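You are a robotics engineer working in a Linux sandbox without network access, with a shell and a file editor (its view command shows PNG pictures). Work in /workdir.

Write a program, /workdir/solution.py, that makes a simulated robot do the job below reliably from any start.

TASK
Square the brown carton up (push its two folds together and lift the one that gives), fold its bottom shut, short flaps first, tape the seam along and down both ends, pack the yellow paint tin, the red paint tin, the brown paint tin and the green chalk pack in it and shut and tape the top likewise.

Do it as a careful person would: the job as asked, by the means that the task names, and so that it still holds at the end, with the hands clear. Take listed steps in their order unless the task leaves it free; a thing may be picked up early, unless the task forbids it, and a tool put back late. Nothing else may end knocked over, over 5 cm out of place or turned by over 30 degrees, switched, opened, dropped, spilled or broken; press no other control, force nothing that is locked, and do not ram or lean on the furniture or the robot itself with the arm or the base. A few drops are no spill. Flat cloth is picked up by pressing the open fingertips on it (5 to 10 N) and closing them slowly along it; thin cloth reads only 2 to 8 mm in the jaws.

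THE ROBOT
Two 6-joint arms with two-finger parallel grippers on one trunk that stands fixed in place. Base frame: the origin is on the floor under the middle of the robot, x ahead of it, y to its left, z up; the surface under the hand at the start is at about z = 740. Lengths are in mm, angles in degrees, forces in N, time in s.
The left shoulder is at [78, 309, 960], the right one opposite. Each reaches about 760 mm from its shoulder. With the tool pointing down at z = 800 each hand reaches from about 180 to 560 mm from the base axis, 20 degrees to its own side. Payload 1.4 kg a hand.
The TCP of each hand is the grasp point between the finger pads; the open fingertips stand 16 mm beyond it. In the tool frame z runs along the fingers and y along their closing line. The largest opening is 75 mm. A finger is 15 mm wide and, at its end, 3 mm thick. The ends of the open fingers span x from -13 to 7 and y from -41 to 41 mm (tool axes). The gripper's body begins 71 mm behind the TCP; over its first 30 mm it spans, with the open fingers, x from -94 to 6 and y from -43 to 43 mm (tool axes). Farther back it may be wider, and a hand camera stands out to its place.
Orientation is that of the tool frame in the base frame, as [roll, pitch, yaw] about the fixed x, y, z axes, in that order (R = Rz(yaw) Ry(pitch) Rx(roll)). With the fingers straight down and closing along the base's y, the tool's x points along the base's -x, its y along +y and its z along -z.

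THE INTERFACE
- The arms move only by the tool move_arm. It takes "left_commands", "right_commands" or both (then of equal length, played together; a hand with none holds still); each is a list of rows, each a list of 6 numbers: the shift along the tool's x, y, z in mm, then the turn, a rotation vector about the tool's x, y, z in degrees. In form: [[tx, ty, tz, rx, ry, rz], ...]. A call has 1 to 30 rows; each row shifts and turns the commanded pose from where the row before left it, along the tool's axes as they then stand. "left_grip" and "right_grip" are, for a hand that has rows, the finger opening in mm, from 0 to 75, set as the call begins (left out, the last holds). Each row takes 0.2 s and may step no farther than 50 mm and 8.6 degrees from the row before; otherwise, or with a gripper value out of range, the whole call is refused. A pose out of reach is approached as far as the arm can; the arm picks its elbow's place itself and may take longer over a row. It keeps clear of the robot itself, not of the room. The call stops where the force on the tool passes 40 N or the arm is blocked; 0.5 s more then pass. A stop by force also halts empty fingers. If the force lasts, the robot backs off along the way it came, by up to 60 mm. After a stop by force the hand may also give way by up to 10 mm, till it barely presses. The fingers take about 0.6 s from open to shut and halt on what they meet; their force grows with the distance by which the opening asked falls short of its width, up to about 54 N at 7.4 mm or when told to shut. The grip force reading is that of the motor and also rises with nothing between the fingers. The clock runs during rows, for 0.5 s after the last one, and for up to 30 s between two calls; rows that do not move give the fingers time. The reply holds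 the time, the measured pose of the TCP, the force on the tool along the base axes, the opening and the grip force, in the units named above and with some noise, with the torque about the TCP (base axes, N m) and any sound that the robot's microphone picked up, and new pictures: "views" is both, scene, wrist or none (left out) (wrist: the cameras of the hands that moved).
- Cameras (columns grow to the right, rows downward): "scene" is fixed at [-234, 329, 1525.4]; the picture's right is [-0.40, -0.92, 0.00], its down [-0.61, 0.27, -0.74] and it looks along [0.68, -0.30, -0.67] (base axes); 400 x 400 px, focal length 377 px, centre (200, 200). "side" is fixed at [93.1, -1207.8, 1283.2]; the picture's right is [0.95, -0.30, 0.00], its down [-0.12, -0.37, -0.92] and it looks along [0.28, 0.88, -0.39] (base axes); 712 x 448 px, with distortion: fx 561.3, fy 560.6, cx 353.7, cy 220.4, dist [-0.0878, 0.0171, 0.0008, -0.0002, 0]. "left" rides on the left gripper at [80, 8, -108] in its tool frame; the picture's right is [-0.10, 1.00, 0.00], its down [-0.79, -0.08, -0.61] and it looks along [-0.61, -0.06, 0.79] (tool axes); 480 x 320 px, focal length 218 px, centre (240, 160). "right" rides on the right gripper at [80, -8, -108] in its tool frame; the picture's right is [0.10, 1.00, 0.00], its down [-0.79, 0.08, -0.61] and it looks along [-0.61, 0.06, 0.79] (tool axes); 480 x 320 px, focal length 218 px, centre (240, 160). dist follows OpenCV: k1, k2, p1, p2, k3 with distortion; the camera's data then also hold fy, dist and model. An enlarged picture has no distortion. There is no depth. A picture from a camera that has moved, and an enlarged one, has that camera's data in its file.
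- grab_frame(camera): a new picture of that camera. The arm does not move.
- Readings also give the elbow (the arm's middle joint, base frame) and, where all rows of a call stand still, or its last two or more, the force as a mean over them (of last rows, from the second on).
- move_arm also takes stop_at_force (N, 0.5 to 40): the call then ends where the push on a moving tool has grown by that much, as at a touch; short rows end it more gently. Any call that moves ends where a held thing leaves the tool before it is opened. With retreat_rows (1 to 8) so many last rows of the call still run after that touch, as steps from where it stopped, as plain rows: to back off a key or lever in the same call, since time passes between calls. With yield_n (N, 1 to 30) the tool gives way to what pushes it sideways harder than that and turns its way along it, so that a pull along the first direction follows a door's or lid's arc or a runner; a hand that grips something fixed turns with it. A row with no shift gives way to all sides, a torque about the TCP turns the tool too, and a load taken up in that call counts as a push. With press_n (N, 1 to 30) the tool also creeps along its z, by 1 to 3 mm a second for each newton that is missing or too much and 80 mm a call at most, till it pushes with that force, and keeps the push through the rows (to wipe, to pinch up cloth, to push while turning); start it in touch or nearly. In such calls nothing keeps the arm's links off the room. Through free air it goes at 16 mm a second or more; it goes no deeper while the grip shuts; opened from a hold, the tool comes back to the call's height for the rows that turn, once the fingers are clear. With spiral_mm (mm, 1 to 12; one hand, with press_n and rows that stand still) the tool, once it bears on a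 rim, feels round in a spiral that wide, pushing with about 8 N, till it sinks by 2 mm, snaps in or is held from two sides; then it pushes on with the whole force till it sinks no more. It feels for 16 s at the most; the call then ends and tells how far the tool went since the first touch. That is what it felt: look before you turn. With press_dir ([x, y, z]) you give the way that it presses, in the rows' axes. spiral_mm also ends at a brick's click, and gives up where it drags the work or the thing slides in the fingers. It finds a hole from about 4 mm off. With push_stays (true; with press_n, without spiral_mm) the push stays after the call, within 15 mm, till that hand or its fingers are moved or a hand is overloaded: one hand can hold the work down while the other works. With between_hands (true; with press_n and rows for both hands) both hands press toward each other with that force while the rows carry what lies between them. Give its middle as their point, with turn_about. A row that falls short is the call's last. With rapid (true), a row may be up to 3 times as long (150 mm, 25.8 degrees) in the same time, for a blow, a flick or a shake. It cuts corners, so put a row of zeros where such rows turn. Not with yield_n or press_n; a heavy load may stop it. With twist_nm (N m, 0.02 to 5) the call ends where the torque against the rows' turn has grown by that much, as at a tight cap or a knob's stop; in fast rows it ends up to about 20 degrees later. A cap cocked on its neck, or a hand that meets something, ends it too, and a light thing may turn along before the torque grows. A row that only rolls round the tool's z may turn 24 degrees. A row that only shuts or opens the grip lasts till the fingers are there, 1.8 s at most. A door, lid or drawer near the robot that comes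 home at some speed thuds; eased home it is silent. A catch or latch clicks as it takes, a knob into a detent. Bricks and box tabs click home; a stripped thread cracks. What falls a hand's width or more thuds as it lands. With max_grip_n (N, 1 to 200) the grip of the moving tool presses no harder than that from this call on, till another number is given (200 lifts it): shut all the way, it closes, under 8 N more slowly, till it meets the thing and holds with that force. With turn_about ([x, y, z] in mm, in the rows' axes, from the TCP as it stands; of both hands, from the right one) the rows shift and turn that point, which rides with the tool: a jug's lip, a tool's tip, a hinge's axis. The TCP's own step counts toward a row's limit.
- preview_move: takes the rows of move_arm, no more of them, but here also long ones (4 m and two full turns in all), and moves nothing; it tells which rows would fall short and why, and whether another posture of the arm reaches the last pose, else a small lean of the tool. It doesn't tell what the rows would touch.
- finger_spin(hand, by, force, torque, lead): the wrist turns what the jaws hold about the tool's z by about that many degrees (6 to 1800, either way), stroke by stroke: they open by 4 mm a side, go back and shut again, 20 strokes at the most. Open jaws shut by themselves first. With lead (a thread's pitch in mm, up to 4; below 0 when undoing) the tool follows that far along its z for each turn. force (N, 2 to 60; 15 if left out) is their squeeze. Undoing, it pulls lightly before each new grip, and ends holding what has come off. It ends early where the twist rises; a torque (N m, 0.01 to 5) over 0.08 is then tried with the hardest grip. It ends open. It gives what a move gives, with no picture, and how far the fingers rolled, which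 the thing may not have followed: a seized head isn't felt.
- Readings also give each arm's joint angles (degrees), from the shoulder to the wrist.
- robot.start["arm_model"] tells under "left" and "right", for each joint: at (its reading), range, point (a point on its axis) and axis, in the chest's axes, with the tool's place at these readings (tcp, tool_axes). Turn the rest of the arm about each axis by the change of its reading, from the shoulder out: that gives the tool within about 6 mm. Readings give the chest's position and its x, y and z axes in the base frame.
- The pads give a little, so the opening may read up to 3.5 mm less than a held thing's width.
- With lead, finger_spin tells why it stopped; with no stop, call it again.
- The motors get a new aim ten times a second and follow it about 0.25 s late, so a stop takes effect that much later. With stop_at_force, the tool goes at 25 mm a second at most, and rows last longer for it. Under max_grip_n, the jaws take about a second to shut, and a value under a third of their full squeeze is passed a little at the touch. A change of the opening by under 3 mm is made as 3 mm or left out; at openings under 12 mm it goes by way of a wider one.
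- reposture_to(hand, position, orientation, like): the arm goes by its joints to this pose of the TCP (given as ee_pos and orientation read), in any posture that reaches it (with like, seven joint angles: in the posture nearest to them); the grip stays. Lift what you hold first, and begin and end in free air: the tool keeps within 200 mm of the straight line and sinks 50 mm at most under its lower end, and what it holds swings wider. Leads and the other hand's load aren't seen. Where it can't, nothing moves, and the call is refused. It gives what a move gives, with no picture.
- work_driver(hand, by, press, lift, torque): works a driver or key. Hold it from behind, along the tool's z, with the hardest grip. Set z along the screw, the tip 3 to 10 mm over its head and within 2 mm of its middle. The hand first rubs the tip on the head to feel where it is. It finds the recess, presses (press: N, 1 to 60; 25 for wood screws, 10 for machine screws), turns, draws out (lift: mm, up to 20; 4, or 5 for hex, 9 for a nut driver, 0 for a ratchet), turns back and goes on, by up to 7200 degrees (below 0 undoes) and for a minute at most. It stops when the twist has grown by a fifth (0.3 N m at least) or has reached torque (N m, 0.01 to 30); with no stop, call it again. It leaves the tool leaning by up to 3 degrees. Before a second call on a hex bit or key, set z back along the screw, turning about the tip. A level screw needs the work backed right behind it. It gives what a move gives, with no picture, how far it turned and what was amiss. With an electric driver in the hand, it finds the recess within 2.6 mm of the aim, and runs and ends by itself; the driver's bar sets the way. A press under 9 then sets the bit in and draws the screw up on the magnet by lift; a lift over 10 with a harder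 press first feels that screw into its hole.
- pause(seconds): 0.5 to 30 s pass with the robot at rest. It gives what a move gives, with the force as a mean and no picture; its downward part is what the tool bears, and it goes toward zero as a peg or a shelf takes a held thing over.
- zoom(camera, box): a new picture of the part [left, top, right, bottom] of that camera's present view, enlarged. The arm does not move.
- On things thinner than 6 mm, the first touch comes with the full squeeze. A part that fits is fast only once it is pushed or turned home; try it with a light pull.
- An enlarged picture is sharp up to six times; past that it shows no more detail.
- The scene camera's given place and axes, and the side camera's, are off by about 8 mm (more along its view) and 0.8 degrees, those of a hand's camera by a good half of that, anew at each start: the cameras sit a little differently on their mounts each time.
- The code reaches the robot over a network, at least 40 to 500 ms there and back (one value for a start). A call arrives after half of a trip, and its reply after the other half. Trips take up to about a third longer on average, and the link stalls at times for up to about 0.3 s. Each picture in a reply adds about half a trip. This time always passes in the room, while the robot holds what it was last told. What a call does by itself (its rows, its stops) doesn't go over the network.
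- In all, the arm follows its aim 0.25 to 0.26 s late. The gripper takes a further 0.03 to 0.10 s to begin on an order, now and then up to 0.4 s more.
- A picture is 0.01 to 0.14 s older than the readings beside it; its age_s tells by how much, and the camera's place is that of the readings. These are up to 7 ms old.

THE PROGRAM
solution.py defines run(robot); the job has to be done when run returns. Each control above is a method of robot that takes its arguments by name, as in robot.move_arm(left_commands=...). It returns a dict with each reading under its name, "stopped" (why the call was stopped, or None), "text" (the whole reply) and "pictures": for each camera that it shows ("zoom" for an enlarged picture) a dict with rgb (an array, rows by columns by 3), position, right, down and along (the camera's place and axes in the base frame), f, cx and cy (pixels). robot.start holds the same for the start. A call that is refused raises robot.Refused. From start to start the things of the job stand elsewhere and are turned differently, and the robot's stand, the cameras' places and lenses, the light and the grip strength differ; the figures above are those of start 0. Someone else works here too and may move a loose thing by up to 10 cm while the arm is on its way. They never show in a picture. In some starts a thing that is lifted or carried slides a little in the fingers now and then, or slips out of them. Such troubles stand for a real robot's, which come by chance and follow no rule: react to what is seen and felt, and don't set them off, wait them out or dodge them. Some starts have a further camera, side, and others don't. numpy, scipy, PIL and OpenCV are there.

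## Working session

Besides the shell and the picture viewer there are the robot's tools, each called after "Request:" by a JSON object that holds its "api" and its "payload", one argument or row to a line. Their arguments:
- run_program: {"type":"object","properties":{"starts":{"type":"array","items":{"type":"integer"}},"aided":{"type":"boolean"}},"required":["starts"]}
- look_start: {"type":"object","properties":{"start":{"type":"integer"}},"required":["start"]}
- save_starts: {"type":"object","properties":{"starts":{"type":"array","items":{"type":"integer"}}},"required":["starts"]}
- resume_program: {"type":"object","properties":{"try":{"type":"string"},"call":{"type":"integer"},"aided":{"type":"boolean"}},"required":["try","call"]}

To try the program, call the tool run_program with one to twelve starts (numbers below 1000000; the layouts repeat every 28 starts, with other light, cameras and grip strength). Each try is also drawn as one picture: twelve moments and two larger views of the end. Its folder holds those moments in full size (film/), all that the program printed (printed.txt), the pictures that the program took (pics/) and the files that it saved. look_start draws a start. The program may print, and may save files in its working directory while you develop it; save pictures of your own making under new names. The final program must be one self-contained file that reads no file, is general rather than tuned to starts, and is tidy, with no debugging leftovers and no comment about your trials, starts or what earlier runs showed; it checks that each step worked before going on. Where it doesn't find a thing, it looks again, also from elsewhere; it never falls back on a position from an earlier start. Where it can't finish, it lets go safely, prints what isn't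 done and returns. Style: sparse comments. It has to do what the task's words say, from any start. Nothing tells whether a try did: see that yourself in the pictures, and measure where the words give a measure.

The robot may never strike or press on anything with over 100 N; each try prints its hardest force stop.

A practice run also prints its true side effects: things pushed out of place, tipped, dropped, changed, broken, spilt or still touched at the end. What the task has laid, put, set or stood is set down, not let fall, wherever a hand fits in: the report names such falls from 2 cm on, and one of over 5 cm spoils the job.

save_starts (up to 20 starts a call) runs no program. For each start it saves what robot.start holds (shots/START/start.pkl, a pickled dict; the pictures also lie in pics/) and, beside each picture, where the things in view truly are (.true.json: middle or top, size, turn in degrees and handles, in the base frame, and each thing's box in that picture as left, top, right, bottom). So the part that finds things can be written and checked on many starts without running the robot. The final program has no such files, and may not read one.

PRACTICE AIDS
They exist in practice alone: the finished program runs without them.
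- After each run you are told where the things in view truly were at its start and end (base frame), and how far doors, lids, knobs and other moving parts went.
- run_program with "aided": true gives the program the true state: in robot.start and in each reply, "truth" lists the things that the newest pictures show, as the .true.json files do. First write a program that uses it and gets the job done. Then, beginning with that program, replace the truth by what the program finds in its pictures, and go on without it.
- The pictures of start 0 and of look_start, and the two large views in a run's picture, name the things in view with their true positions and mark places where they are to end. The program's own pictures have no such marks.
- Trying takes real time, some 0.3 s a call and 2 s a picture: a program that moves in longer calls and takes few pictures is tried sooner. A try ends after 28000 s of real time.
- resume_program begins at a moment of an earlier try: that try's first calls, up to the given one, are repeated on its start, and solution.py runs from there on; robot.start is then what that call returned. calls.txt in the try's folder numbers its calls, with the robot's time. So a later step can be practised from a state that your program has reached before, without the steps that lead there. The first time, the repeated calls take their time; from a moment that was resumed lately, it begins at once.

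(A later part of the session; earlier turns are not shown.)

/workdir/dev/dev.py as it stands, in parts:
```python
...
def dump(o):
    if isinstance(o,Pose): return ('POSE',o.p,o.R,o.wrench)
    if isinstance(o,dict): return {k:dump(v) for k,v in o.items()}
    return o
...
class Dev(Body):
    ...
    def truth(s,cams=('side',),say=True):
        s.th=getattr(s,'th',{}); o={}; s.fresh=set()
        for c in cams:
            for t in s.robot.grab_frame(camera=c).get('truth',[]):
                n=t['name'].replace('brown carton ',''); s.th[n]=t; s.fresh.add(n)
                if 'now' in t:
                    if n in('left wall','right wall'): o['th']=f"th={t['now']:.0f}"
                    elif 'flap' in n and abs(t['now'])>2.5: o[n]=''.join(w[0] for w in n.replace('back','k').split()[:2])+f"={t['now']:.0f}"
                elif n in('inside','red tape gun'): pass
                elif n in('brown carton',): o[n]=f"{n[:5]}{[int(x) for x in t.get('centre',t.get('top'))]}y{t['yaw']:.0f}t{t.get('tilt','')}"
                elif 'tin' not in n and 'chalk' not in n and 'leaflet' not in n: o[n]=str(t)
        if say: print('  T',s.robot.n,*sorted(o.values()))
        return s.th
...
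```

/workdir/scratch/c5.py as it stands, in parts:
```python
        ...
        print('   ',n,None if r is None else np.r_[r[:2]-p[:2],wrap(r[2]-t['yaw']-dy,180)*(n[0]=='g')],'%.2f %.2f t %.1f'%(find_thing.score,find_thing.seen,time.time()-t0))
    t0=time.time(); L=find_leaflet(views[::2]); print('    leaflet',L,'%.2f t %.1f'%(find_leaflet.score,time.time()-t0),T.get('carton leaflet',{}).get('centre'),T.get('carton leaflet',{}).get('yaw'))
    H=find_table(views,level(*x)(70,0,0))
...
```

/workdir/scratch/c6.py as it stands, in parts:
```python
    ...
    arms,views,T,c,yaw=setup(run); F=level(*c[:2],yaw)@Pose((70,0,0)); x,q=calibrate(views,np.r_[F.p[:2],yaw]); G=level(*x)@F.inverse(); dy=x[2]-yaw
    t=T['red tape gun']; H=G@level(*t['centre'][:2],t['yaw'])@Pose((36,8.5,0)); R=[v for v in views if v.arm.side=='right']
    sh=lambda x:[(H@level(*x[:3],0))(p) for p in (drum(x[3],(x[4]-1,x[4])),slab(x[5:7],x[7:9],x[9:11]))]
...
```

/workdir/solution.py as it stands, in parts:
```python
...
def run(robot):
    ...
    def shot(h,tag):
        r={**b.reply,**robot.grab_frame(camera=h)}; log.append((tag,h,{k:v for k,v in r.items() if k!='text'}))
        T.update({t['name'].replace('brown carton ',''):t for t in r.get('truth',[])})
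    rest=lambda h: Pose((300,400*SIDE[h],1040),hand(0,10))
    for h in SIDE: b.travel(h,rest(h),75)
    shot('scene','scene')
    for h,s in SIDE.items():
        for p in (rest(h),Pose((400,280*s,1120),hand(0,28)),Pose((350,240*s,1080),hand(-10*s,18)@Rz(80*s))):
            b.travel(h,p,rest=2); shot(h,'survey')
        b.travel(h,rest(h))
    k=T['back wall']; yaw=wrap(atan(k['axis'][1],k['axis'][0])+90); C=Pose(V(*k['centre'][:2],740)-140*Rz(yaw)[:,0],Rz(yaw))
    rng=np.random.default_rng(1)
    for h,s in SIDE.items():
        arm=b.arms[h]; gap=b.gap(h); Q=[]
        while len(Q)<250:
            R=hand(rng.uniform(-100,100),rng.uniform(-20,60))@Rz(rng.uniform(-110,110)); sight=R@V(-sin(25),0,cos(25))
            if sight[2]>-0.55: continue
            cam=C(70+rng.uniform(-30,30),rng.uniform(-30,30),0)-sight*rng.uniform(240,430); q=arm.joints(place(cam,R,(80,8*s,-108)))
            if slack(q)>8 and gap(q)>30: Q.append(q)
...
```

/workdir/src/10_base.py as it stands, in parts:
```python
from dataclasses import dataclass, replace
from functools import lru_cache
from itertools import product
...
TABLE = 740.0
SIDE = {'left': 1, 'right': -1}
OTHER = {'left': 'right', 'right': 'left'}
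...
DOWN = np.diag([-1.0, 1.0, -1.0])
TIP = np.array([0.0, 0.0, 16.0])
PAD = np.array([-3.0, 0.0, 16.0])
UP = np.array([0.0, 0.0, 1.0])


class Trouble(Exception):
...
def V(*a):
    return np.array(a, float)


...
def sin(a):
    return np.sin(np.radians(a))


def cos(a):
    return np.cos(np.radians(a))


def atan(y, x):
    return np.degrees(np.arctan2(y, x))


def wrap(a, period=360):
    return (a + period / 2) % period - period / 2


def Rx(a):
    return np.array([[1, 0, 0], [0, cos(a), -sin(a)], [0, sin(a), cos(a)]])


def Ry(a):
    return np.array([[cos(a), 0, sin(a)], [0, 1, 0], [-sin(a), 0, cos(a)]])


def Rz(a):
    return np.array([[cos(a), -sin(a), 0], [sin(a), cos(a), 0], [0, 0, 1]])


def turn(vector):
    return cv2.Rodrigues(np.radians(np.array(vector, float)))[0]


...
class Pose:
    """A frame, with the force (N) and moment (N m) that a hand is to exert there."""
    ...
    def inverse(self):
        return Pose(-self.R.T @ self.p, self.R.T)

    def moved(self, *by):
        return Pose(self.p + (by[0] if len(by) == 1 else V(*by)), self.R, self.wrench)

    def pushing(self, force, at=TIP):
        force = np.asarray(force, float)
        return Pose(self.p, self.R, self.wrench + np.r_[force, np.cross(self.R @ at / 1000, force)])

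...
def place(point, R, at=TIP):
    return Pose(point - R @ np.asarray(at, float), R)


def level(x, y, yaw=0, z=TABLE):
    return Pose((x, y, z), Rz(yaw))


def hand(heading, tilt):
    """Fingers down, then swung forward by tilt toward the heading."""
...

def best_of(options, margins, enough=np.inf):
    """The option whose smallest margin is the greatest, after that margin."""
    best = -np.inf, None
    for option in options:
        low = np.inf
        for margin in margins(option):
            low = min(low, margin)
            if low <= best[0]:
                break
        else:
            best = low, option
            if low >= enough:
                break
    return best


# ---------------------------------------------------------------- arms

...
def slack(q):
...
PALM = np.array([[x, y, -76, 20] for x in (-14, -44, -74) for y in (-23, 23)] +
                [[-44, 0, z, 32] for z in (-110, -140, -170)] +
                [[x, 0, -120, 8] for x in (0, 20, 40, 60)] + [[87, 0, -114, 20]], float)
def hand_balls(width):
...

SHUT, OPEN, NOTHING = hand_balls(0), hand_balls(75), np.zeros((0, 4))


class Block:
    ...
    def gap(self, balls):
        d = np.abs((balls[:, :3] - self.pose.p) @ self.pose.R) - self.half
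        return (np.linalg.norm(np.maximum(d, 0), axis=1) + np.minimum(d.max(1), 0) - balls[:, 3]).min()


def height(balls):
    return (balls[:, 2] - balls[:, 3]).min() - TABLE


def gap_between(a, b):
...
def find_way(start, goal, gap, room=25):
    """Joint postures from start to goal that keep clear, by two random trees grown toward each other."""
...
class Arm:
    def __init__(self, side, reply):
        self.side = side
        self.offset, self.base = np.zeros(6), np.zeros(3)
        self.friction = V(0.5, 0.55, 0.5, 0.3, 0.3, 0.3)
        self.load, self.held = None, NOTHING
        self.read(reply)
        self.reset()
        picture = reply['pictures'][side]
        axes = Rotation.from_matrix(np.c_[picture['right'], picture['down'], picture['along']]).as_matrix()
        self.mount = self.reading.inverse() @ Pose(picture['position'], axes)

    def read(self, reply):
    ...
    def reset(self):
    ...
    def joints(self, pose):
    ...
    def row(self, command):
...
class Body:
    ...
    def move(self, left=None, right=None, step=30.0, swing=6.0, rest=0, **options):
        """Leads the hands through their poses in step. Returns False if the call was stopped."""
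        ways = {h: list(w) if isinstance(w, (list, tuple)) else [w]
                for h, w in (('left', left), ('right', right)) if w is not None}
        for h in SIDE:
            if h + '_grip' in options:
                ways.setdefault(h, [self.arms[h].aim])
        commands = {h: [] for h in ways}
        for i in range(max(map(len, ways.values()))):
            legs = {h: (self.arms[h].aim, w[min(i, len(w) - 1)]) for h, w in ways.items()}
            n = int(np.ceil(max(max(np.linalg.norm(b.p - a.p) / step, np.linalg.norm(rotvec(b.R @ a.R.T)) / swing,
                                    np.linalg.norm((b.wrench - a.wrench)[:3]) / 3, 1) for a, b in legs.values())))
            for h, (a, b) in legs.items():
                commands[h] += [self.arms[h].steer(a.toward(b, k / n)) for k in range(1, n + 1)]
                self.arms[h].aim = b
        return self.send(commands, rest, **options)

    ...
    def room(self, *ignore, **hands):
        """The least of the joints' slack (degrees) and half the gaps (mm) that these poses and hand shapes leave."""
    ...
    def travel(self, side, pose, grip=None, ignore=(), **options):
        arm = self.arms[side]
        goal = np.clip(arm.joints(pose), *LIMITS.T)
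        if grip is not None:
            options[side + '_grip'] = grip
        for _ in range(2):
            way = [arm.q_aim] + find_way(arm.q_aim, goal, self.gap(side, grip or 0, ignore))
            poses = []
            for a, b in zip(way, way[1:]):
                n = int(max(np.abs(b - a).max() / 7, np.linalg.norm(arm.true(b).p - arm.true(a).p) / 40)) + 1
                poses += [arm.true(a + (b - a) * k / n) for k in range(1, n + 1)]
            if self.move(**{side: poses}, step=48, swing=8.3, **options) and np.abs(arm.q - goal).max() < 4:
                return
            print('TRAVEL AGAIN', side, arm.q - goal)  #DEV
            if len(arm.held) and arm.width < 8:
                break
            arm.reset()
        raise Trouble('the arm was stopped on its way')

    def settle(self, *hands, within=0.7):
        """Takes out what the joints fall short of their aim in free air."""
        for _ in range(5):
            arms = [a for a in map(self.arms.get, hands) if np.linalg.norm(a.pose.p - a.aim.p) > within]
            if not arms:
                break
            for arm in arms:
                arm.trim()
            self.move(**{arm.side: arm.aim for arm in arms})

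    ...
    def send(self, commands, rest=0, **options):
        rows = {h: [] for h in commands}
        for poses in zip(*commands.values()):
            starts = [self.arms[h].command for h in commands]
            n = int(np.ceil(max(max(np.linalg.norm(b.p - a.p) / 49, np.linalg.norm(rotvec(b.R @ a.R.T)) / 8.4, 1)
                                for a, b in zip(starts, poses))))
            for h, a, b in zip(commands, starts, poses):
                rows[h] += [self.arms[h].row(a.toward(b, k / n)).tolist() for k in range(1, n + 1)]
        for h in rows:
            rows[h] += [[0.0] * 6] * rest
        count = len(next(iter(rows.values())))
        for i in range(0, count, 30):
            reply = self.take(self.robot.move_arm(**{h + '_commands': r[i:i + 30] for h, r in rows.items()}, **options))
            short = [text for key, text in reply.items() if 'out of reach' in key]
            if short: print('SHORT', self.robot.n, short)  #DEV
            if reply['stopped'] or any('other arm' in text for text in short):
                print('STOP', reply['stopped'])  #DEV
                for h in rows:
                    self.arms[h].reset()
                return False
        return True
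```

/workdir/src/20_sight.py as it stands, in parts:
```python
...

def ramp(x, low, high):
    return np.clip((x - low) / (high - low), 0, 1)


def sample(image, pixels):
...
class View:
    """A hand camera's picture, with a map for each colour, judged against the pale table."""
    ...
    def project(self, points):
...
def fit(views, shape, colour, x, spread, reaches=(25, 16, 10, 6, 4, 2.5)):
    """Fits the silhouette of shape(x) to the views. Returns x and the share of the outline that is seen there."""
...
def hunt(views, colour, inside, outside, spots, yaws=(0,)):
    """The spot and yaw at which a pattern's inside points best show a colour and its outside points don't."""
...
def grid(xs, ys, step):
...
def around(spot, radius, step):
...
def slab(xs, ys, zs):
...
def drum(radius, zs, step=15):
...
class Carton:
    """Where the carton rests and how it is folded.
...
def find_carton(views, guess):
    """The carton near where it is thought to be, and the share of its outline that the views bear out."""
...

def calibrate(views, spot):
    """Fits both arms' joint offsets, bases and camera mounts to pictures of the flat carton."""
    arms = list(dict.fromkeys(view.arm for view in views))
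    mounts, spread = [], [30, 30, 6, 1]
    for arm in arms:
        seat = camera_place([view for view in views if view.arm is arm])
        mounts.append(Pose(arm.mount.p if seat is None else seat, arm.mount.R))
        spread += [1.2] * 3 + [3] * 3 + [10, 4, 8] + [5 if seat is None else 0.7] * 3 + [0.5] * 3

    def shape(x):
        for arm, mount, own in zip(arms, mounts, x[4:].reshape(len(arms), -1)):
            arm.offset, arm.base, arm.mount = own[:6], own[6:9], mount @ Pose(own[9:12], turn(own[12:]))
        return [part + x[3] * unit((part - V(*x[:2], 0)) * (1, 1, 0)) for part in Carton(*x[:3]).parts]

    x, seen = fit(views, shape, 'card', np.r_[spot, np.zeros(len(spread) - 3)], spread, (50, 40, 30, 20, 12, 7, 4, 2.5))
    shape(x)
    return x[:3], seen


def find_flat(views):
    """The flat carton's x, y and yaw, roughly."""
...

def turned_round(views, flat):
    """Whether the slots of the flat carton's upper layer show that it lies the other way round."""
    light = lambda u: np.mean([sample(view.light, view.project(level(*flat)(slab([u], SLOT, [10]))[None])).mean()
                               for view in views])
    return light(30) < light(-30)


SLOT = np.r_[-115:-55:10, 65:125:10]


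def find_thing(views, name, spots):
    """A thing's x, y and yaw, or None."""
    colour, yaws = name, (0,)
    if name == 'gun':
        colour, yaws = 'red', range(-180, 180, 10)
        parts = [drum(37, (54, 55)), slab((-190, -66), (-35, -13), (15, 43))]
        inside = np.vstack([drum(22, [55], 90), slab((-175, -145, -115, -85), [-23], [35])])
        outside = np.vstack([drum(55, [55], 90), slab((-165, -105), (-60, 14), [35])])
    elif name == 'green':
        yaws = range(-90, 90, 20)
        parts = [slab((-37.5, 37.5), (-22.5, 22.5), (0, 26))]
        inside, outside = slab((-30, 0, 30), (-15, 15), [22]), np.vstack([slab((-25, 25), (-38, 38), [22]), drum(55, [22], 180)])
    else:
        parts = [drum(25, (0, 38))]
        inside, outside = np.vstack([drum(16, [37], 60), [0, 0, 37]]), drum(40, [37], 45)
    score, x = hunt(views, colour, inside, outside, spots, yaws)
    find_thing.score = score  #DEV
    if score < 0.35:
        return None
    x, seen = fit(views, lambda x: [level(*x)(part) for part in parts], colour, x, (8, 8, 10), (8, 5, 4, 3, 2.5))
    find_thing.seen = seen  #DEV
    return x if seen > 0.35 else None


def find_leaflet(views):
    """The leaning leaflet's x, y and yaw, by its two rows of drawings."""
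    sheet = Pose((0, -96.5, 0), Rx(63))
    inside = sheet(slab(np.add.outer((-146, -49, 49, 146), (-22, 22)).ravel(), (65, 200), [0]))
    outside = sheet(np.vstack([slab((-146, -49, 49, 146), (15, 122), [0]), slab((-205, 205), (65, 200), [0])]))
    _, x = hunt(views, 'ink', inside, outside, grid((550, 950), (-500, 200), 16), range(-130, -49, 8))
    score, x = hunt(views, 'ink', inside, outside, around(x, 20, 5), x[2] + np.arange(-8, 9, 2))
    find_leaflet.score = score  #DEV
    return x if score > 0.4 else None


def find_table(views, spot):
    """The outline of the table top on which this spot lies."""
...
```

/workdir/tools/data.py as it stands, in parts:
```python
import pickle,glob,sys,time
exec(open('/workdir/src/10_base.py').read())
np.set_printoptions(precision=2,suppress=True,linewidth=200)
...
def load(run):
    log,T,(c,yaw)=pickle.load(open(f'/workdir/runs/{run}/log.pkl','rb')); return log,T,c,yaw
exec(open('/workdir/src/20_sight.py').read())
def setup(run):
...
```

```bash
cd /workdir; cp -r src scratch/src_bak1; python3 - <<'E'
import re
p='src/10_base.py'; s=open(p).read()
a=s.index('def best_of'); b=s.index('# ---------------------------------------------------------------- arms')
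s=s[:a]+'''def best_of(options, margins):
    """The option whose smallest margin is the greatest, and that margin."""
    best, most = None, -np.inf
    for option in options:
        low = np.inf
        for margin in margins(option):
            low = min(low, margin)
            if low <= most:
                break
        else:
            best, most = option, low
    return best, most


def nearest(margins, centre, steps, counts, enough=10):
    """Like best_of, on a grid round the centre, where each step from it has its price."""
    def priced(k):
        price = STEP_PRICE * np.linalg.norm(k)
        yield enough - price
        yield from (margin - price for margin in margins(np.add(centre, np.multiply(k, steps))))

    k, margin = best_of(sorted(product(*(range(-n, n + 1) for n in counts)), key=np.linalg.norm), priced)
    return np.add(centre, np.multiply(k, steps)), margin + STEP_PRICE * np.linalg.norm(k)


'''+s[b:]
s=s.replace("UP = np.array([0.0, 0.0, 1.0])\n","UP = np.array([0.0, 0.0, 1.0])\nSTEP_PRICE = 0.6\n")
s=s.replace('''        return (np.linalg.norm(np.maximum(d, 0), axis=1) + np.minimum(d.max(1), 0) - balls[:, 3]).min()
''','''        return (np.linalg.norm(np.maximum(d, 0), axis=1) + np.minimum(d.max(1), 0) - balls[:, 3]).min()

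    @property
    def balls(self):
        return np.c_[self.pose(LATTICE * self.half), np.zeros(len(LATTICE))]
''')
s=s.replace('''hand_balls(75), np.zeros((0, 4))
''','''hand_balls(75), np.zeros((0, 4))
LATTICE = V(*product(np.linspace(-1, 1, 7), np.linspace(-1, 1, 7), (-1, 0, 1)))
''')
s=s.replace('''"""Leads the hands through their poses in step. Returns False if the call was stopped."""''','''"""Leads the hands through their poses in step."""''')
s=s.replace("        return self.send(commands, rest, **options)","        self.send(commands, rest, **options)")
a=s.index("        for _ in range(2):\n            way = [arm.q_aim]"); b=s.index("    def settle")
s=s[:a]+'''        for _ in range(2):
            way = [arm.q_aim] + find_way(arm.q_aim, goal, self.gap(side, grip or 0, ignore))
            poses = []
            for a, b in zip(way, way[1:]):
                n = int(max(np.abs(b - a).max() / 7, np.linalg.norm(arm.true(b).p - arm.true(a).p) / 40)) + 1
                poses += [arm.true(a + (b - a) * k / n) for k in range(1, n + 1)]
            self.move(**{side: poses}, step=48, swing=8.3, **options)
            if np.abs(arm.q - goal).max() < 4:
                return
            print('TRAVEL AGAIN', side, arm.q - goal)  #DEV
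            arm.reset()
        raise Trouble('the arm does not get where it is sent')

'''+s[b:]
s=s.replace('''                    self.arms[h].reset()
                return False
        return True''','''                    self.arms[h].reset()
                raise Trouble(f'the arm was stopped ({reply["stopped"] or "by the other arm"})')''')
s=s.replace('''            self.arms[h].reset()
                raise''','''            self.arms[h].reset()
                raise''')
open(p,'w').write(s)

p='src/20_sight.py'; s=open(p).read()
s=s.replace("slab((-190, -66), (-35, -13), (15, 43))","slab((-190, -64), (-34.5, -14), (15, 43))")
a=s.index("def turned_round"); b=s.index("def find_thing")
s=s[:a]+'''def turned_round(views, flat):
    """Whether the slots in the flat carton's upper layer show that it lies the other way round."""
    def slot(u):
        lines = level(*flat)(slab(u + np.arange(-6, 7), np.r_[-115:-55:10, 65:125:10], [10])).reshape(13, -1, 3)
        light = np.sum([sample(view.light * view.shown, view.project(lines)).mean(1) for view in views], axis=0)
        return light.min() - np.median(light)

    return slot(30) < slot(-30)


'''+s[b:]
s=s.replace('''    sheet = Pose((0, -96.5, 0), Rx(63))
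    inside = sheet(''','''    inside = SHEET(''').replace("outside = sheet(np","outside = SHEET(np")
s=s.replace('''def ramp(x''','''SHEET = Pose((0, -96.5, 0), Rx(63))


def ramp(x''',1)
open(p,'w').write(s)
E
cat > src/30_poses.py <<'E'


# ---------------------------------------------------------------- grips

GOODS = {'yellow': 'yellow paint tin', 'red': 'red paint tin', 'brown': 'brown paint tin', 'green': 'green chalk pack'}
SLOTS = {'yellow': (38, -1), 'red': (-38, 1), 'brown': (38, 1), 'green': (-38, -1)}
SIZES = {'yellow': (50, 50, 38), 'red': (50, 50, 38), 'brown': (50, 50, 38), 'green': (75, 45, 26)}
STRAIGHT, CLOSED = (0, 0, 0, 0), (90, 90, 90, 90)

# The tape gun lies on its side, the roll over its frame's origin. It tapes with the handle held the other way round.
ROLLER, GUN_MIDDLE, GUN_WEIGHT = V(105, -63, 29), V(-10, -10, 29), 4.7
GUN = V(*[(28 * cos(a), 28 * sin(a), 29, 32) for a in range(0, 360, 60)],
        *[(x, -24, 29, 20) for x in (-70, -100, -130, -160, -178)], (*ROLLER, 26), (70, -46, 29, 26))
TAPING = Pose((-82, -24, 29), Ry(-15) @ Rz(180) @ DOWN)
BEND = 19 * np.pi / 2
TAPE_END = 97 + BEND + 45


def block_of(name, spot):
    if name == 'leaflet':
        return Block(level(*spot) @ SHEET @ Pose((0, 148, -60)), 212, 150, 62)
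    if name == 'gun':
        return Block(level(*spot) @ Pose((-32, -20, 28)), 160, 64, 28)
    return Block(level(*spot) @ Pose(UP * SIZES[name] / 2), *V(*SIZES[name]) / 2)


def balls_of(name, grip):
    """A held thing's balls in the tool frame."""
    balls = GUN if name == 'gun' else V(*[(x, 0, SIZES[name][2] / 2, 24) for x in V(-1, 1) * (SIZES[name][0] / 2 - 20)])
    return np.c_[grip.inverse()(balls[:, :3]), balls[:, 3]]


def carrying(name, heading, tilt):
    """A grip, in the thing's frame, to set it elsewhere."""
    if name == 'gun':
        return Pose((-85, -24, 29), hand(heading, tilt))
    return place(V(0, 0, SIZES[name][2] - 6), hand(heading, tilt), V(-3, 0, 10))


def packing(name, heading):
    """A shallow grip that keeps the camera over the flaps when the thing stands in the carton."""
    return place(V(0, 0, SIZES[name][2] - 2), hand(heading, -8), V(-12 if name == 'green' else -3, 0, 8))


def in_slot(carton, name, inset, z):
    u, s = SLOTS[name]
    R = Rz(carton.yaw) @ Ry(-np.interp(z, (140, 225), (0, 18))) @ hand(-90 * s, -8)
    return place(level(*carton.spot)(u, s * (41 - inset), z), R, V(-3, 0, 8))


def at_fold(flat, side, u, z, inward=0, down=0, lean=30):
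    """Shut fingertips at one fold of the flat carton; u counts from the middle of the wall that stays down."""
    s, frame = SIDE[side], level(*flat.spot)
    pose = frame @ place(V(u - 70, 0, z), Ry(s * lean) @ hand(90, 0), TIP if s > 0 else V(0, 3, 16))
    return pose.pushing(frame.R @ V(s * inward, 0, -down))


def raising(flat, hinge, angle, share=1, out=0):
    """The right hand on the rising fold, with the push that keeps it from slipping off."""
    angles = (0, 12, 25, 40, 60, 95, 105, 120, 145)
    inward = share * np.interp(angle, angles, (21, 21, 14, 9, 6, 4.5, 3.2, 2, 1))
    down = share * np.interp(angle, angles, (0, 1.8, 2.6, 2.7, 2.8, 3.5, 6, 6, 4.5))
    return at_fold(flat, 'right', hinge[0] + 140 * cos(angle) - inward / 3 + out, hinge[1] + 140 * sin(angle), inward, down)


def backing(flat, angle):
    """The left hand at the fold that stays down."""
    return at_fold(flat, 'left', -106, 2, np.interp(angle, (12, 40, 95, 105), (21, 9, 4, 0)),
                   np.interp(angle, (12, 60), (8, 3)), np.interp(angle, (40, 100), (30, 48)))


def long_hinge(carton, s):
    return carton.rim @ Pose(s * V(70 * cos(carton.shear), 1.7 + 70 * sin(carton.shear), 0))


def pinch(carton, s, along, lean, bend=0, flip=1):
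    """A grip on the long flap at side s, bent inward by bend, with the fingers leaning along it."""
    y, z = V(0, flip, 0), -V(sin(lean), 0, cos(lean))
    return long_hinge(carton, s) @ Pose((0, 0, 0), Rx(s * bend)) @ Pose((along, 0, 54), np.c_[np.cross(y, z), y, z])


def steadying(carton, side):
    return pinch(carton, -1, -50 * SIDE[side], -45 * SIDE[side], flip=SIDE[side])


def standing_up(lying, spot, share):
    """The left hand that tips the lying carton onto its far end by the upper flap."""
    carton = lying.at(lying.spot + share * (spot - lying.spot), roll=90 * share - 90)
    grip = pinch(carton, 1, -50, -45, np.interp(share, (0, 1 / 3, 1), (-25, -8, -7)))
    return grip.moved(0, 0, np.interp(share, (0, 0.22, 1), (0, 20, 30)))


def on_short_flap(rim, side, angle, out=0, force=0):
    s = -SIDE[side]
    normal = rim.R @ V(s * cos(angle), 0, sin(angle))
    R = rim.R @ hand(90 + s * np.interp(angle, (0, 60), (78, 88)), np.interp(angle, (0, 90, 130, 165), (35, 30, 20, 5)))
    point = rim(V(s * 100, 0, -3.5) + V(-s * sin(angle), 0, cos(angle)) * np.interp(angle, (0, 90, 140), (58, 54, 50)))
    return place(point + normal * (3.5 + 10 * abs(normal @ R[:, 0]) + out), R, PAD).pushing(-force * normal)


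def on_both_short_flaps(carton, s, z, force=0):
    n, tilt = (-35, 12) if s > 0 else (-8, 8)
    return (carton.rim @ place(V(0, n, z), hand(90, tilt), PAD)).pushing(-force * UP)


def bending(carton, s, angle):
    """The left hand on a long flap, with the crease's moment and a push that keeps the carton down."""
    pose, hinge = pinch(carton, s, -86, -83, angle), long_hinge(carton, s)
    pose = pose.pushing(-3 * min(1, angle / 10 + 0.3) * UP, pose.inverse()(hinge(-86, 0, 0)))
    return Pose(pose.p, pose.R, pose.wrench + np.r_[0, 0, 0, 0.28 * s * min(1, angle / 25) * hinge.R[:, 0]])


def on_both_long_flaps(carton, z, force=0):
    return (carton.rim @ place(V(-72, 0, z), hand(0, 42), V(5, 0, 16))).pushing(-force * UP)


def beside_seam(carton, z, force=0, brace=0):
    pose = place(carton.rim(0, 52, z), Rz(carton.yaw + 28) @ hand(-90, 50) @ Rz(-90), PAD)
    return pose.pushing(-force * UP - brace * carton.rim.R[:, 0])


def astride(frame, side, splay, pitch, at, half=103.5, out=0, force=0):
    """Shut fingers against the wall that faces their arm."""
    s = SIDE[side]
    along, inward = V(0, sin(pitch), cos(pitch)), V(s, 0, 0)
    y, z = s * (sin(splay) * along - cos(splay) * inward), cos(splay) * along + sin(splay) * inward
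    pose = frame @ place(V(-s * (half + 2 + out), *at), np.c_[np.cross(y, z), y, z], PAD)
    return pose.pushing(force * s * frame.R[:, 0], PAD)


def track(distance):
    """The roller's middle at a distance along the tape from the middle of the seam, and the surface's normal and run."""
    end, past = -np.sign(distance), abs(distance) - 97
    angle = end * 90 * np.clip(past / BEND, 0, 1)
    normal = V(sin(angle), 0, cos(angle))
    return V(end * min(abs(distance), 97), 0, -3.5 - max(0, past - BEND)) + 19 * normal, normal, V(-cos(angle), 0, sin(angle))


def distance_on_track(point):
    u, z = abs(point[0]) - 97, point[2] + 3.5
    return -np.sign(point[0]) * (97 + (u if u < 0 else BEND - z if z < 0 else BEND * atan(u, z) / 90))


def rolling(rim, point, lean):
    return rim @ place(point, Ry(-lean) @ V([0, 1, 0], [0, 0, -1], [-1, 0, 0]), ROLLER) @ TAPING


def gun_lean(distance):
    return np.interp(distance, (-35, 82, 95), (0, 52, 58))
E
cat > src/40_job.py <<'E'


# ---------------------------------------------------------------- looking and moving things

def resting(side):
    return Pose((300, 400 * SIDE[side], 1040), hand(0, 10))


def between(a, b, count):
    return [a.at(a.spot + k * (b.spot - a.spot), roll=a.roll + k * (b.roll - a.roll)) for k in np.linspace(0, 1, count)]


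class Bench(Body):
    def __init__(self, robot):
        super().__init__(robot)
        self.blocks = {'stand': Block(Pose((20, 0, 860)), 150, 420, 35), 'unseen': Block(level(500, 0), 400, 700, 70),
                       'leaflet': Block(level(586, 0, -90) @ SHEET @ Pose((0, 148, -60)), 700, 150, 62)}
        self.spots, self.grips, self.table, self.carton = {}, {}, None, None

    def note(self, name, spot):
        self.spots[name], self.blocks[name] = V(*spot), block_of(name, spot)

    def note_carton(self, carton):
        self.carton, self.blocks['carton'] = carton, carton.block

    def rest(self, *sides):
        for side in sides or SIDE:
            self.travel(side, resting(side), 75)

    def on_table(self, points):
        return np.array([cv2.pointPolygonTest(self.table, (float(p[0]), float(p[1])), True) for p in points])

    def clearance(self, block, *ignore):
        balls = block.balls
        return min(other.gap(balls) for name, other in self.blocks.items() if name not in ignore)

    def footing(self, carton):
        corners = carton.frame(slab((-103.5, 103.5), (-73.5 * sin(carton.shear), 73.5 * sin(carton.shear)), (-50.5, 50.5)))
        return min(self.on_table(corners).min() / 2 + 4, self.clearance(carton.block, 'carton') / 2)

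    def snap(self, side):
        return View(self.robot.grab_frame(camera=side)['pictures'][side], self.arms[side])

    def view(self, side, point, heading, distance=400, slant=40):
        """A picture of a point from about this direction."""
        arm, gap = self.arms[side], self.gap(side, 75)

        def pose(x):
            R = hand(x[0], x[1]) @ Rz(x[2])
            return place(point - x[3] * R[:, 2], R @ Ry(21), arm.mount.p)

        def margins(x):
            q = arm.joints(pose(x))
            yield slack(q)
            yield gap(q) / 3

        x, margin = nearest(margins, (heading, slant, 0, distance), (10, 7, 35, 35), (4, 3, 3, 3))
        if margin < 2:
            return []
        self.travel(side, pose(x), 75, rest=2)
        return [self.snap(side)]

    def study(self, side, point, count):
        """Pictures of a point from postures that differ as widely as they can."""
        arm, gap, rng, found = self.arms[side], self.gap(side, 75), np.random.default_rng(1), []
        for _ in range(2500):
            R = hand(rng.uniform(-100, 100), rng.uniform(-20, 60)) @ Rz(rng.uniform(-110, 110))
            sight = R @ V(-sin(25), 0, cos(25))
            if sight[2] < -0.55:
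                q = arm.joints(place(point - sight * rng.uniform(240, 430), R, arm.mount.p))
                found += [q] * bool(slack(q) > 8 and gap(q) > 30)
        chosen, views = [arm.q], []
        for _ in range(min(count, len(found))):
            chosen.append(found[np.linalg.norm(V(*found)[:, None] - V(*chosen), axis=2).min(1).argmax()])
        del chosen[0]
        while chosen:
            self.travel(side, arm.true(chosen.pop(np.abs(V(*chosen) - arm.q).max(1).argmin())), 75, rest=2)
            views.append(self.snap(side))
        self.rest(side)
        return views

    def survey(self, count):
        """Calibrates the arms on the flat carton and finds the table and all that stands on it."""
        views = []
        for side, s in SIDE.items():
            for pose in (resting(side), Pose((400, 280 * s, 1120), hand(0, 28)),
                         Pose((350, 240 * s, 1080), hand(-10 * s, 18) @ Rz(80 * s))):
                self.travel(side, pose, 75, rest=2)
                views.append(self.snap(side))
            self.rest(side)
        flat = find_flat(views)
        if flat is None:
            for side, s in SIDE.items():
                views += self.study(side, V(450, 150 * s, TABLE), 3)
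            flat = find_flat(views)
        if flat is None:
            raise Trouble('the flat carton is not to be seen')
        for side in SIDE:
            views += self.study(side, V(*flat[:2], TABLE), count)
        flat, seen = calibrate(views, flat)
        self.report('calibrate', flat, seen, views=views)  #DEV
        for arm in self.arms.values():
            arm.aim = arm.true(arm.q_aim)
        if seen < 0.6:
            raise Trouble('the flat carton does not look as it should')
        self.note_carton(Carton(*flat[:2], wrap(flat[2] + 180 * turned_round(views, flat) + 90) - 90))
        self.table = find_table(views, V(*flat[:2], TABLE))
        leaflet = find_leaflet(views)
        if leaflet is not None:
            self.note('leaflet', leaflet)
        for name in ('gun', *GOODS):
            self.locate(name, views)
        self.blocks.pop('unseen', None)
        self.report('survey', self.spots)  #DEV

    def search(self, name, views):
        spots = grid((200, 820), (-750, 550), 10)
        spots = spots[self.on_table(spots) > 0]
        for other in {'gun', 'leaflet', 'carton'} & set(self.blocks) - {name}:
            block = self.blocks[other]
            spots = spots[(np.abs(block.pose.inverse()(spots + 30 * UP)) > block.half + 5).any(1)]
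        if name == 'gun':
            spots = around(hunt(views, 'red', drum(25, [55], 60), drum(58, [55], 45), spots)[1], 10, 10)
        return find_thing(views, name, spots)

    def locate(self, name, views=()):
        """Finds a thing in these pictures, or else in new ones from ever more places."""
        side = 'right' if name == 'gun' else 'left'
        views, s = list(views), SIDE[side]
        places = [(side, 450, 350 * s), (side, 600, 120 * s), (side, 330, 100 * s), (side, 550, 550 * s),
                  (OTHER[side], 450, -200 * s)]
        if name in self.spots:
            places.insert(0, (side, *self.spots[name][:2]))
        while True:
            spot = self.search(name, views) if views else None
            if spot is not None:
                return self.note(name, spot)
            if not places:
                raise Trouble(f'the {GOODS.get(name, "tape gun")} is not to be seen')
            eye, x, y = places.pop(0)
            views += self.view(eye, V(x, y, TABLE), atan(y - 300 * SIDE[eye], x - 60), 350, 20)
            if eye != side:
                self.rest(eye)

    def look(self, *guesses):
        """Finds the carton in one of the states that it may be in."""
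        guesses, views = guesses or [self.carton], []
        for swing in (45, 10):
            for side, s in SIDE.items():
                views += self.view(side, guesses[0].block.pose.p, -swing * s)
                self.rest(side)
            carton, seen = max((find_carton(views, guess) for guess in guesses), key=lambda found: found[1])
            self.report('look', carton, seen, views=views, guesses=guesses)  #DEV
            if seen > 0.7:
                break
        if seen < 0.5:
            raise Trouble('the carton is not to be made out')
        self.note_carton(carton)
        return carton

    def reach(self, side, name, spot, grip):
        """The margins of a grip on a thing at this spot."""
        pose = level(*spot) @ grip
        for pose in (pose, pose @ Pose((0, 0, -65)), pose.moved(0, 0, 50)):
            yield self.room(name, **{side: (pose, OPEN)})
        balls = self.arms[side].balls(self.arms[side].joints(level(*spot) @ grip), OPEN[-len(PALM):])
        yield height(balls) / 2
        yield self.blocks['carton'].gap(balls) / 2

    def pick(self, side, name, choose):
        """Lifts a thing by the grip that choose gives, if it gives one. It is looked at again from close by."""
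        arm = self.arms[side]
        for _ in range(6):
            grip = choose()
            if grip is None:
                return False
            self.travel(side, level(*self.spots[name]) @ grip @ Pose((0, 0, -65)), 75, ignore=[name], rest=2)
            if self.still_there(side, name):
                self.move(**{side: level(*self.spots[name]) @ grip @ Pose((0, 0, -30))}, step=15, rest=2)
                if self.still_there(side, name) and self.lift(side, name, grip):
                    return True
            self.move(**{side: arm.aim @ Pose((0, 0, -50)), side + '_grip': 75})
            self.locate(name)
        raise Trouble(f'the {GOODS.get(name, "tape gun")} can not be picked up')

    def still_there(self, side, name):
        old, view = self.spots[name], self.snap(side)
        spot = find_thing([view], name, around(old, 20, 5), old[2])
        self.report('close', name, old, spot, views=[view])  #DEV
        if spot is None or np.hypot(*(spot - old)[:2]) > 20:
            return False
        self.note(name, spot)
        return True

    def lift(self, side, name, grip):
        arm, pose = self.arms[side], level(*self.spots[name]) @ grip
        width = 20 if name == 'gun' else SIZES[name][1]
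        self.move(**{side: pose @ Pose((0, 0, -14))}, step=10)
        self.settle(side, within=1)
        self.move(**{side: pose}, step=7)
        if abs(self.grip(side, 0) - width) < 7:
            arm.held, self.grips[side] = balls_of(name, grip), (name, grip)
            arm.load = (GUN_WEIGHT, grip.inverse()(GUN_MIDDLE)) if name == 'gun' else None
            try:
                self.move(**{side: [pose.moved(0, 0, 15), pose.moved(0, 0, 48)]}, step=12, rest=3)
            except Trouble:
                pass
            if abs(arm.width - width) < 7:
                del self.blocks[name]
                return True
        self.report('missed', name, arm.width)  #DEV
        self.empty(side)
        self.grip(side, 75)
        return False

    def empty(self, side):
        self.arms[side].load, self.arms[side].held = None, NOTHING
        self.grips.pop(side, None)

    def put(self, side, spot):
        name, grip = self.grips[side]
        pose = level(*spot) @ grip
        self.travel(side, pose.moved(0, 0, 48))
        self.move(**{side: pose.moved(0, 0, 10)}, step=15)
        self.settle(side, within=1)
        self.move(**{side: pose}, step=4)
        self.empty(side)
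        self.note(name, spot)
        self.move(**{side: pose})
        self.grip(side, 75)
        self.move(**{side: [pose @ Pose((0, 0, -30)), pose.moved(0, 0, 30) @ Pose((0, 0, -50))]})

    def best_grip(self, name):
        """The left hand's most comfortable grip on one of the goods, and its margin."""
        spot = self.spots[name]
        bearing = atan(spot[1] - 300, spot[0] - 60) - spot[2]
        centre, steps, counts = (bearing, 20), (15, 5), (4, 7)
        if name == 'green':
            centre, steps, counts = (bearing - wrap(bearing, 180), 20), (10, 5), (1, 7)
        x, margin = nearest(lambda x: self.reach('left', name, spot, carrying(name, *x)), centre, steps, counts)
        return carrying(name, *x), margin

    def packing_grip(self, name, spot):
        headings = (0, 180) if name == 'green' else V(0, -20, 20, -40, 40) - spot[2]
        return best_of((packing(name, heading) for heading in headings),
                       lambda grip: [10, *self.reach('left', name, spot, grip)])

    def parking(self, name, spot):
        """The margins of a spot at which one of the goods can wait."""
        yield (self.on_table([spot])[0] - 25) / 3
        yield (self.clearance(block_of(name, spot), name) - 15) / 2
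        yield self.packing_grip(name, spot)[1]

    def rake(self, name):
        """Draws a thing nearer that lies too far for a grip, with the fingers behind it."""
        x, y, _ = self.spots[name]
        frame = level(x, y, atan(y - 300, x - 60))
        way = [frame @ place(V(r, 0, z), hand(0, 49)) for r, z in ((0, 75), (48, 50), (52, 18), (-90, 18), (-80, 70))]
        self.travel('left', way[0], 40, ignore=[name])
        self.move(left=way[1:], step=12)
        self.note(name, (*frame(-130, 0, 0)[:2], self.spots[name][2]))
        self.locate(name)

    def park(self, name):
        """Sets one of the goods down on the left, out of the way and in easy reach."""
        def choose():
            grip, margin = self.best_grip(name)
            return grip if margin > 0 or name != 'green' else None

        for _ in range(3):
            if self.pick('left', name, choose):
                break
            self.rake(name)
        else:
            raise Trouble(f'the {GOODS[name]} is out of reach')
        grip = self.grips['left'][1]
        heading = atan(grip.R[1, 1], grip.R[0, 1]) - 90

        def margins(spot):
            yield 8 + spot[1] / 300
            yield from self.parking(name, spot)
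            yield from self.reach('left', name, spot, grip)

        spots = product(range(440, 279, -20), range(500, 259, -20), (0, -30, 30))
        self.put('left', best_of((V(x, y, wrap(yaw - heading)) for y, x, yaw in spots), margins)[0])

    def clear_table(self):
        while True:
            waiting = [name for name in GOODS if self.spots[name][1] < 265]
            if not waiting:
                return self.rest('left')
            self.park(max(waiting, key=lambda name: self.best_grip(name)[1] - self.spots[name][0] / 200))

    def shift_gun(self, spot):
        """Lays the tape gun down at another spot, and returns where it lay."""
        def margins(x):
            for place_ in (self.spots['gun'], spot):
                yield from self.reach('right', 'gun', place_, carrying('gun', 0, x[0]))

        self.pick('right', 'gun', lambda: carrying('gun', 0, nearest(margins, [25], [5], [4])[0][0]))
        old = self.spots['gun']
        self.put('right', spot)
        return old

    def station(self, margins, nominal, **state):
        """The spot near the nominal one with the most room for a step, and whether the carton is as well off where it is."""
        def all_margins(spot):
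            carton = self.carton.at(spot, **state)
            yield self.footing(carton)
            yield from margins(carton)

        steps = (15, 30, 6)
        spot, margin = nearest(all_margins, nominal, steps, (7, 7, 4))
        off = self.carton.spot - spot
        here = min(10, *all_margins(self.carton.spot))
        self.report('station', margins.__name__, spot, margin, here)  #DEV
        return spot, np.linalg.norm(off / steps) < 2.5 and here > margin - 2.5

    def bring(self, margins, nominal):
        """Brings the carton to where a step has room."""
        for _ in range(4):
            spot, fine = self.station(margins, nominal)
            if fine:
                break
            (self.slide if self.carton.shear < 20 else self.drag)(self.carton.at(spot))
        return self.carton

    def sweep(self, a, b):
        return min(self.footing(carton) for carton in between(a, b, 7)[1:])

    def slide(self, goal):
        """Slides the flat carton under the right hand's open fingertips, by a detour if it needs one."""
        start = self.carton
        if self.sweep(start, goal) < min(4, self.footing(start), self.footing(goal)) - 1:
            spot, _ = nearest(lambda x: (self.sweep(start, start.at(x)), self.sweep(start.at(x), goal)),
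                              (start.spot + goal.spot) / 2, (30, 40, (goal.yaw - start.yaw) / 2), (3, 2, 1))
            way = between(start, start.at(spot), 5) + between(start.at(spot), goal, 5)[1:]
        else:
            way = between(start, goal, 7)

        def pressing(x, carton, z, force=0):
            point = V(x[2], x[3], 0) @ Rz(goal.yaw) + z * UP
            return (level(*carton.spot) @ place(point, hand(x[0] - goal.yaw, x[1]), PAD)).pushing(-force * UP)

        def margins(x):
            return (self.room(right=(pressing(x, carton, z), OPEN)) for carton, z in [(start, 60)] + [(c, 8) for c in way[::2]])

        x, margin = nearest(margins, ((goal.yaw - start.yaw) / 2 + 20, 5, 0, 0), (20, 5, 15, 15), (3, 3, 3, 3))
        self.report('slide', [c.spot for c in way[::2]], x, margin)  #DEV
        self.travel('right', pressing(x, start, 60), 75)
        self.move(right=[pressing(x, start, 16), pressing(x, start, 7, 9)], step=10)
        self.move(right=[pressing(x, carton, 7, 9) for carton in way[1:]], step=12, swing=4)
        self.move(right=[pressing(x, goal, 12), pressing(x, goal, 70)], step=15)
        self.note_carton(goal)
        self.look()

    def carry(self, frames, holds, half, force):
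        """Takes the carton through these frames between the two hands."""
        def both(frames, out=0, force=0):
            return {h: [astride(frame, h, *holds[h], half, out, force) for frame in frames] for h in SIDE}

        for side, (pose,) in both(frames[:1], 25).items():
            self.travel(side, pose, 0)
        self.settle(*SIDE)
        self.move(**both(frames[:1], 4), step=8)
        self.move(**both(frames[:1], 0, force))
        self.move(**both(frames[1:], 0, force), step=12, swing=4)
        self.move(**both(frames[-1:], 3))
        self.move(**both(frames[-1:], 25), step=8)

    def astride_room(self, carton, side, pose):
        arm = self.arms[side]
        q = arm.joints(pose)
        if slack(q) < 0:
            return slack(q)
        balls = arm.balls(q, SHUT)
        return min(self.room(**{side: (pose, SHUT)}), height(balls) / 1.5, 1.5 * carton.block.gap(balls[balls[:, 3] > 10]))

    def drag(self, goal):
        """Drags the standing carton between both hands toward the goal, halfway if one hold can't do it all."""
        start, walls = self.carton, ((0, 103.5), (-90, 73.5))
        at = (0, -25 if start.lower == CLOSED else -65)
        holds = list(product((35, 45, 55, 65), range(120, 241, 15)))

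        @lru_cache(None)
        def rooms(carton):
            return np.array([[[min(self.astride_room(carton, side, astride(carton.rim @ level(0, 0, yaw, 0), side, *hold, at, half, out))
                                   for out in (0, 25)) for hold in holds] for side in SIDE] for yaw, half in walls])

        def leg(a, b):
            return min(np.minimum(rooms(a), rooms(b)).max(2).min(1).max(), self.sweep(a, b) + 4)

        def legs(spot):
            yield self.footing(start.at(spot))
            yield leg(start, start.at(spot))
            yield leg(start.at(spot), goal)

        if leg(start, goal) < 5:
            spot, margin = nearest(legs, (max(start.x, goal.x) - 40, -30, -48), (25, 50, 8), (2, 2, 1), 8)
            if margin > leg(start, goal) + 2:
                goal = start.at(spot)
        way = between(start, goal, 5)
        table = np.min([rooms(carton) for carton in way[::2]], axis=0)
        k = table.max(2).min(1).argmax()
        self.report('drag', start.spot, goal.spot, walls[k], [holds[row.argmax()] for row in table[k]], table[k].max(1))  #DEV
        self.carry([carton.rim @ level(0, 0, walls[k][0], 0) for carton in way],
                   {side: (*holds[row.argmax()], at) for side, row in zip(SIDE, table[k])}, walls[k][1], 8)
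        self.note_carton(goal)
        self.rest()
        self.look()
E
cat > src/50_steps.py <<'E'


# ---------------------------------------------------------------- the job

class Roller:
    """Leads the tape gun's roller along the carton, learning where the surface is from how the arm gives."""

    def __init__(self, bench, rim):
        self.bench, self.rim, self.shift, self.pull = bench, rim, np.zeros(3), 0.0

    def pose(self, distance, lean, force, out=0):
        point, normal, run = track(distance)
        pose = rolling(self.rim, point + self.shift + normal * (out - force), lean)
        return pose.pushing(self.rim.R @ (self.pull * run - force * normal), TAPING.inverse()(ROLLER))

    def roll(self, distance, force, lean=None, left=None):
        """Returns how far the roller stays behind."""
        lean = gun_lean(distance) if lean is None else lean
        self.bench.move(left, self.pose(distance, lean, force), step=6, swing=3)
        point = (self.rim.inverse() @ self.bench.right.pose @ TAPING.inverse())(ROLLER) - self.shift * (1, 0, 1)
        got = distance_on_track(point)
        on_track, normal, _ = track(got)
        above = (point - on_track) @ normal + force
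        self.bench.report('roll', V(distance, lean, force), V(distance - got, above, point[1], self.pull), self.shift, self.bench.reply.get('heard', ''))  #DEV
        if abs(distance - got) > 35 or abs(above) > 25:
            raise Trouble('the roller has left the carton')
        self.pull = np.clip(self.pull + 0.08 * (distance - got), -1, 4)
        self.shift = self.shift + normal * above * (force > 3) - V(0, 0.5 * point[1], 0)
        return distance - got

    def round_edge(self, *distances):
        for distance in distances:
            behind = self.roll(distance, 1.5)
        for _ in range(6):
            if behind < 3:
                return
            behind = self.roll(distances[-1], 1.5)
        raise Trouble('the roller does not get round the edge')


class Job(Bench):
    def squaring_room(self, flat):
        lying = flat.at((*level(*flat.spot)(-70, 0, 0)[:2], flat.yaw), shear=90)
        yield self.room(left=(backing(flat, 0), SHUT), right=(at_fold(flat, 'right', 255, 0), SHUT))
        yield self.room(left=(backing(flat, 100), SHUT), right=(raising(flat, (100, 6), 100), SHUT))
        yield self.room(right=(raising(flat, (100, 6), 145), SHUT))
        yield self.room(left=(standing_up(lying, lying.spot, 0) @ Pose((0, 0, -55)), OPEN))

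    def prepare(self):
        self.rest()
        self.survey(5)
        self.clear_table()
        self.bring(self.squaring_room, (430, -70, -90))
        self.survey(9)

        def margins(x):
            spot = V(*place(V(*x[:2], 0), Rz(x[2]), TAPING.p).p[:2], x[2])
            yield (self.on_table([spot])[0] - 30) / 3
            yield self.clearance(block_of('gun', spot), 'gun') / 2
            yield from self.reach('right', 'gun', spot, TAPING)
            yield from self.reach('right', 'gun', spot, carrying('gun', 0, 25))

        x, margin = nearest(margins, (380, -560, 62), (20, 30, 6), (5, 3, 3))
        self.gun_rest = V(*place(V(*x[:2], 0), Rz(x[2]), TAPING.p).p[:2], x[2])
        self.report('gun rest', self.gun_rest, margin)  #DEV
        self.gun_home = self.shift_gun(self.gun_rest)
        self.rest('right')

    def square(self):
        for _ in range(3):
            flat = self.bring(self.squaring_room, (430, -70, -90))
            self.push_folds(flat)
            lying = flat.at((*level(*flat.spot)(-70, 0, 0)[:2], flat.yaw), shear=90)
            self.note_carton(lying)
            self.rest()
            if abs(self.look(lying, flat).shear - 90) < 20:
                return
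        raise Trouble('the carton does not stay open')

    def push_folds(self, flat):
        def right(u, z, inward=0, down=0):
            return at_fold(flat, 'right', u, z, inward, down)

        def fingertip():
            return level(*flat.spot).inverse()(self.right.pose(0, 3, 16)) + (70, 0, 0)

        self.travel('left', at_fold(flat, 'left', -114, 70), 0)
        self.travel('right', right(255, 70), 0)
        self.settle(*SIDE)
        self.move([at_fold(flat, 'left', -113, 12), at_fold(flat, 'left', -108, 2, 0, 8)],
                  [right(254, 12), right(254, 0, 0, 4)], step=15)
        z = fingertip()[2] + 8.5
        self.move(right=[right(254, z), right(246, z)], step=6)
        self.settle('right')
        self.move(right=right(234, z, 4), step=3)
        self.move(backing(flat, 0), right(234, z, 21))
        hinge = fingertip()[0] - 133, z - 5
        self.report('hinge', V(*hinge))  #DEV
        angles = np.arange(5, 106, 4)
        self.move([backing(flat, a) for a in angles], [raising(flat, hinge, a) for a in angles], step=12)
        self.move([at_fold(flat, 'left', -130, 10, lean=50), at_fold(flat, 'left', -170, 70, lean=45),
                   at_fold(flat, 'left', -250, 160)])
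        self.move(right=[raising(flat, hinge, a) for a in range(109, 146, 4)], step=12)
        self.move(right=[raising(flat, hinge, a, max(0, (a - 100) / 45), max(0, 100 - a)) for a in range(140, 74, -5)])
        self.move(right=raising(flat, hinge, 75, 0, 65).moved(0, 0, 60))

    def short_flaps_room(self, carton):
        for side in SIDE:
            for angle, out in ((0, 30), (90, 0), (165, 0)):
                yield self.room(**{side: (on_short_flap(carton.rim, side, angle, out), SHUT),
                                   OTHER[side]: (steadying(carton, OTHER[side]), SHUT)})
            yield self.room(**{side: (steadying(carton, side) @ Pose((0, 0, -65)), OPEN)})

    def pinch_flap(self, side, pose, approach, opening):
        self.travel(side, pose @ Pose((0, 0, -approach)), opening)
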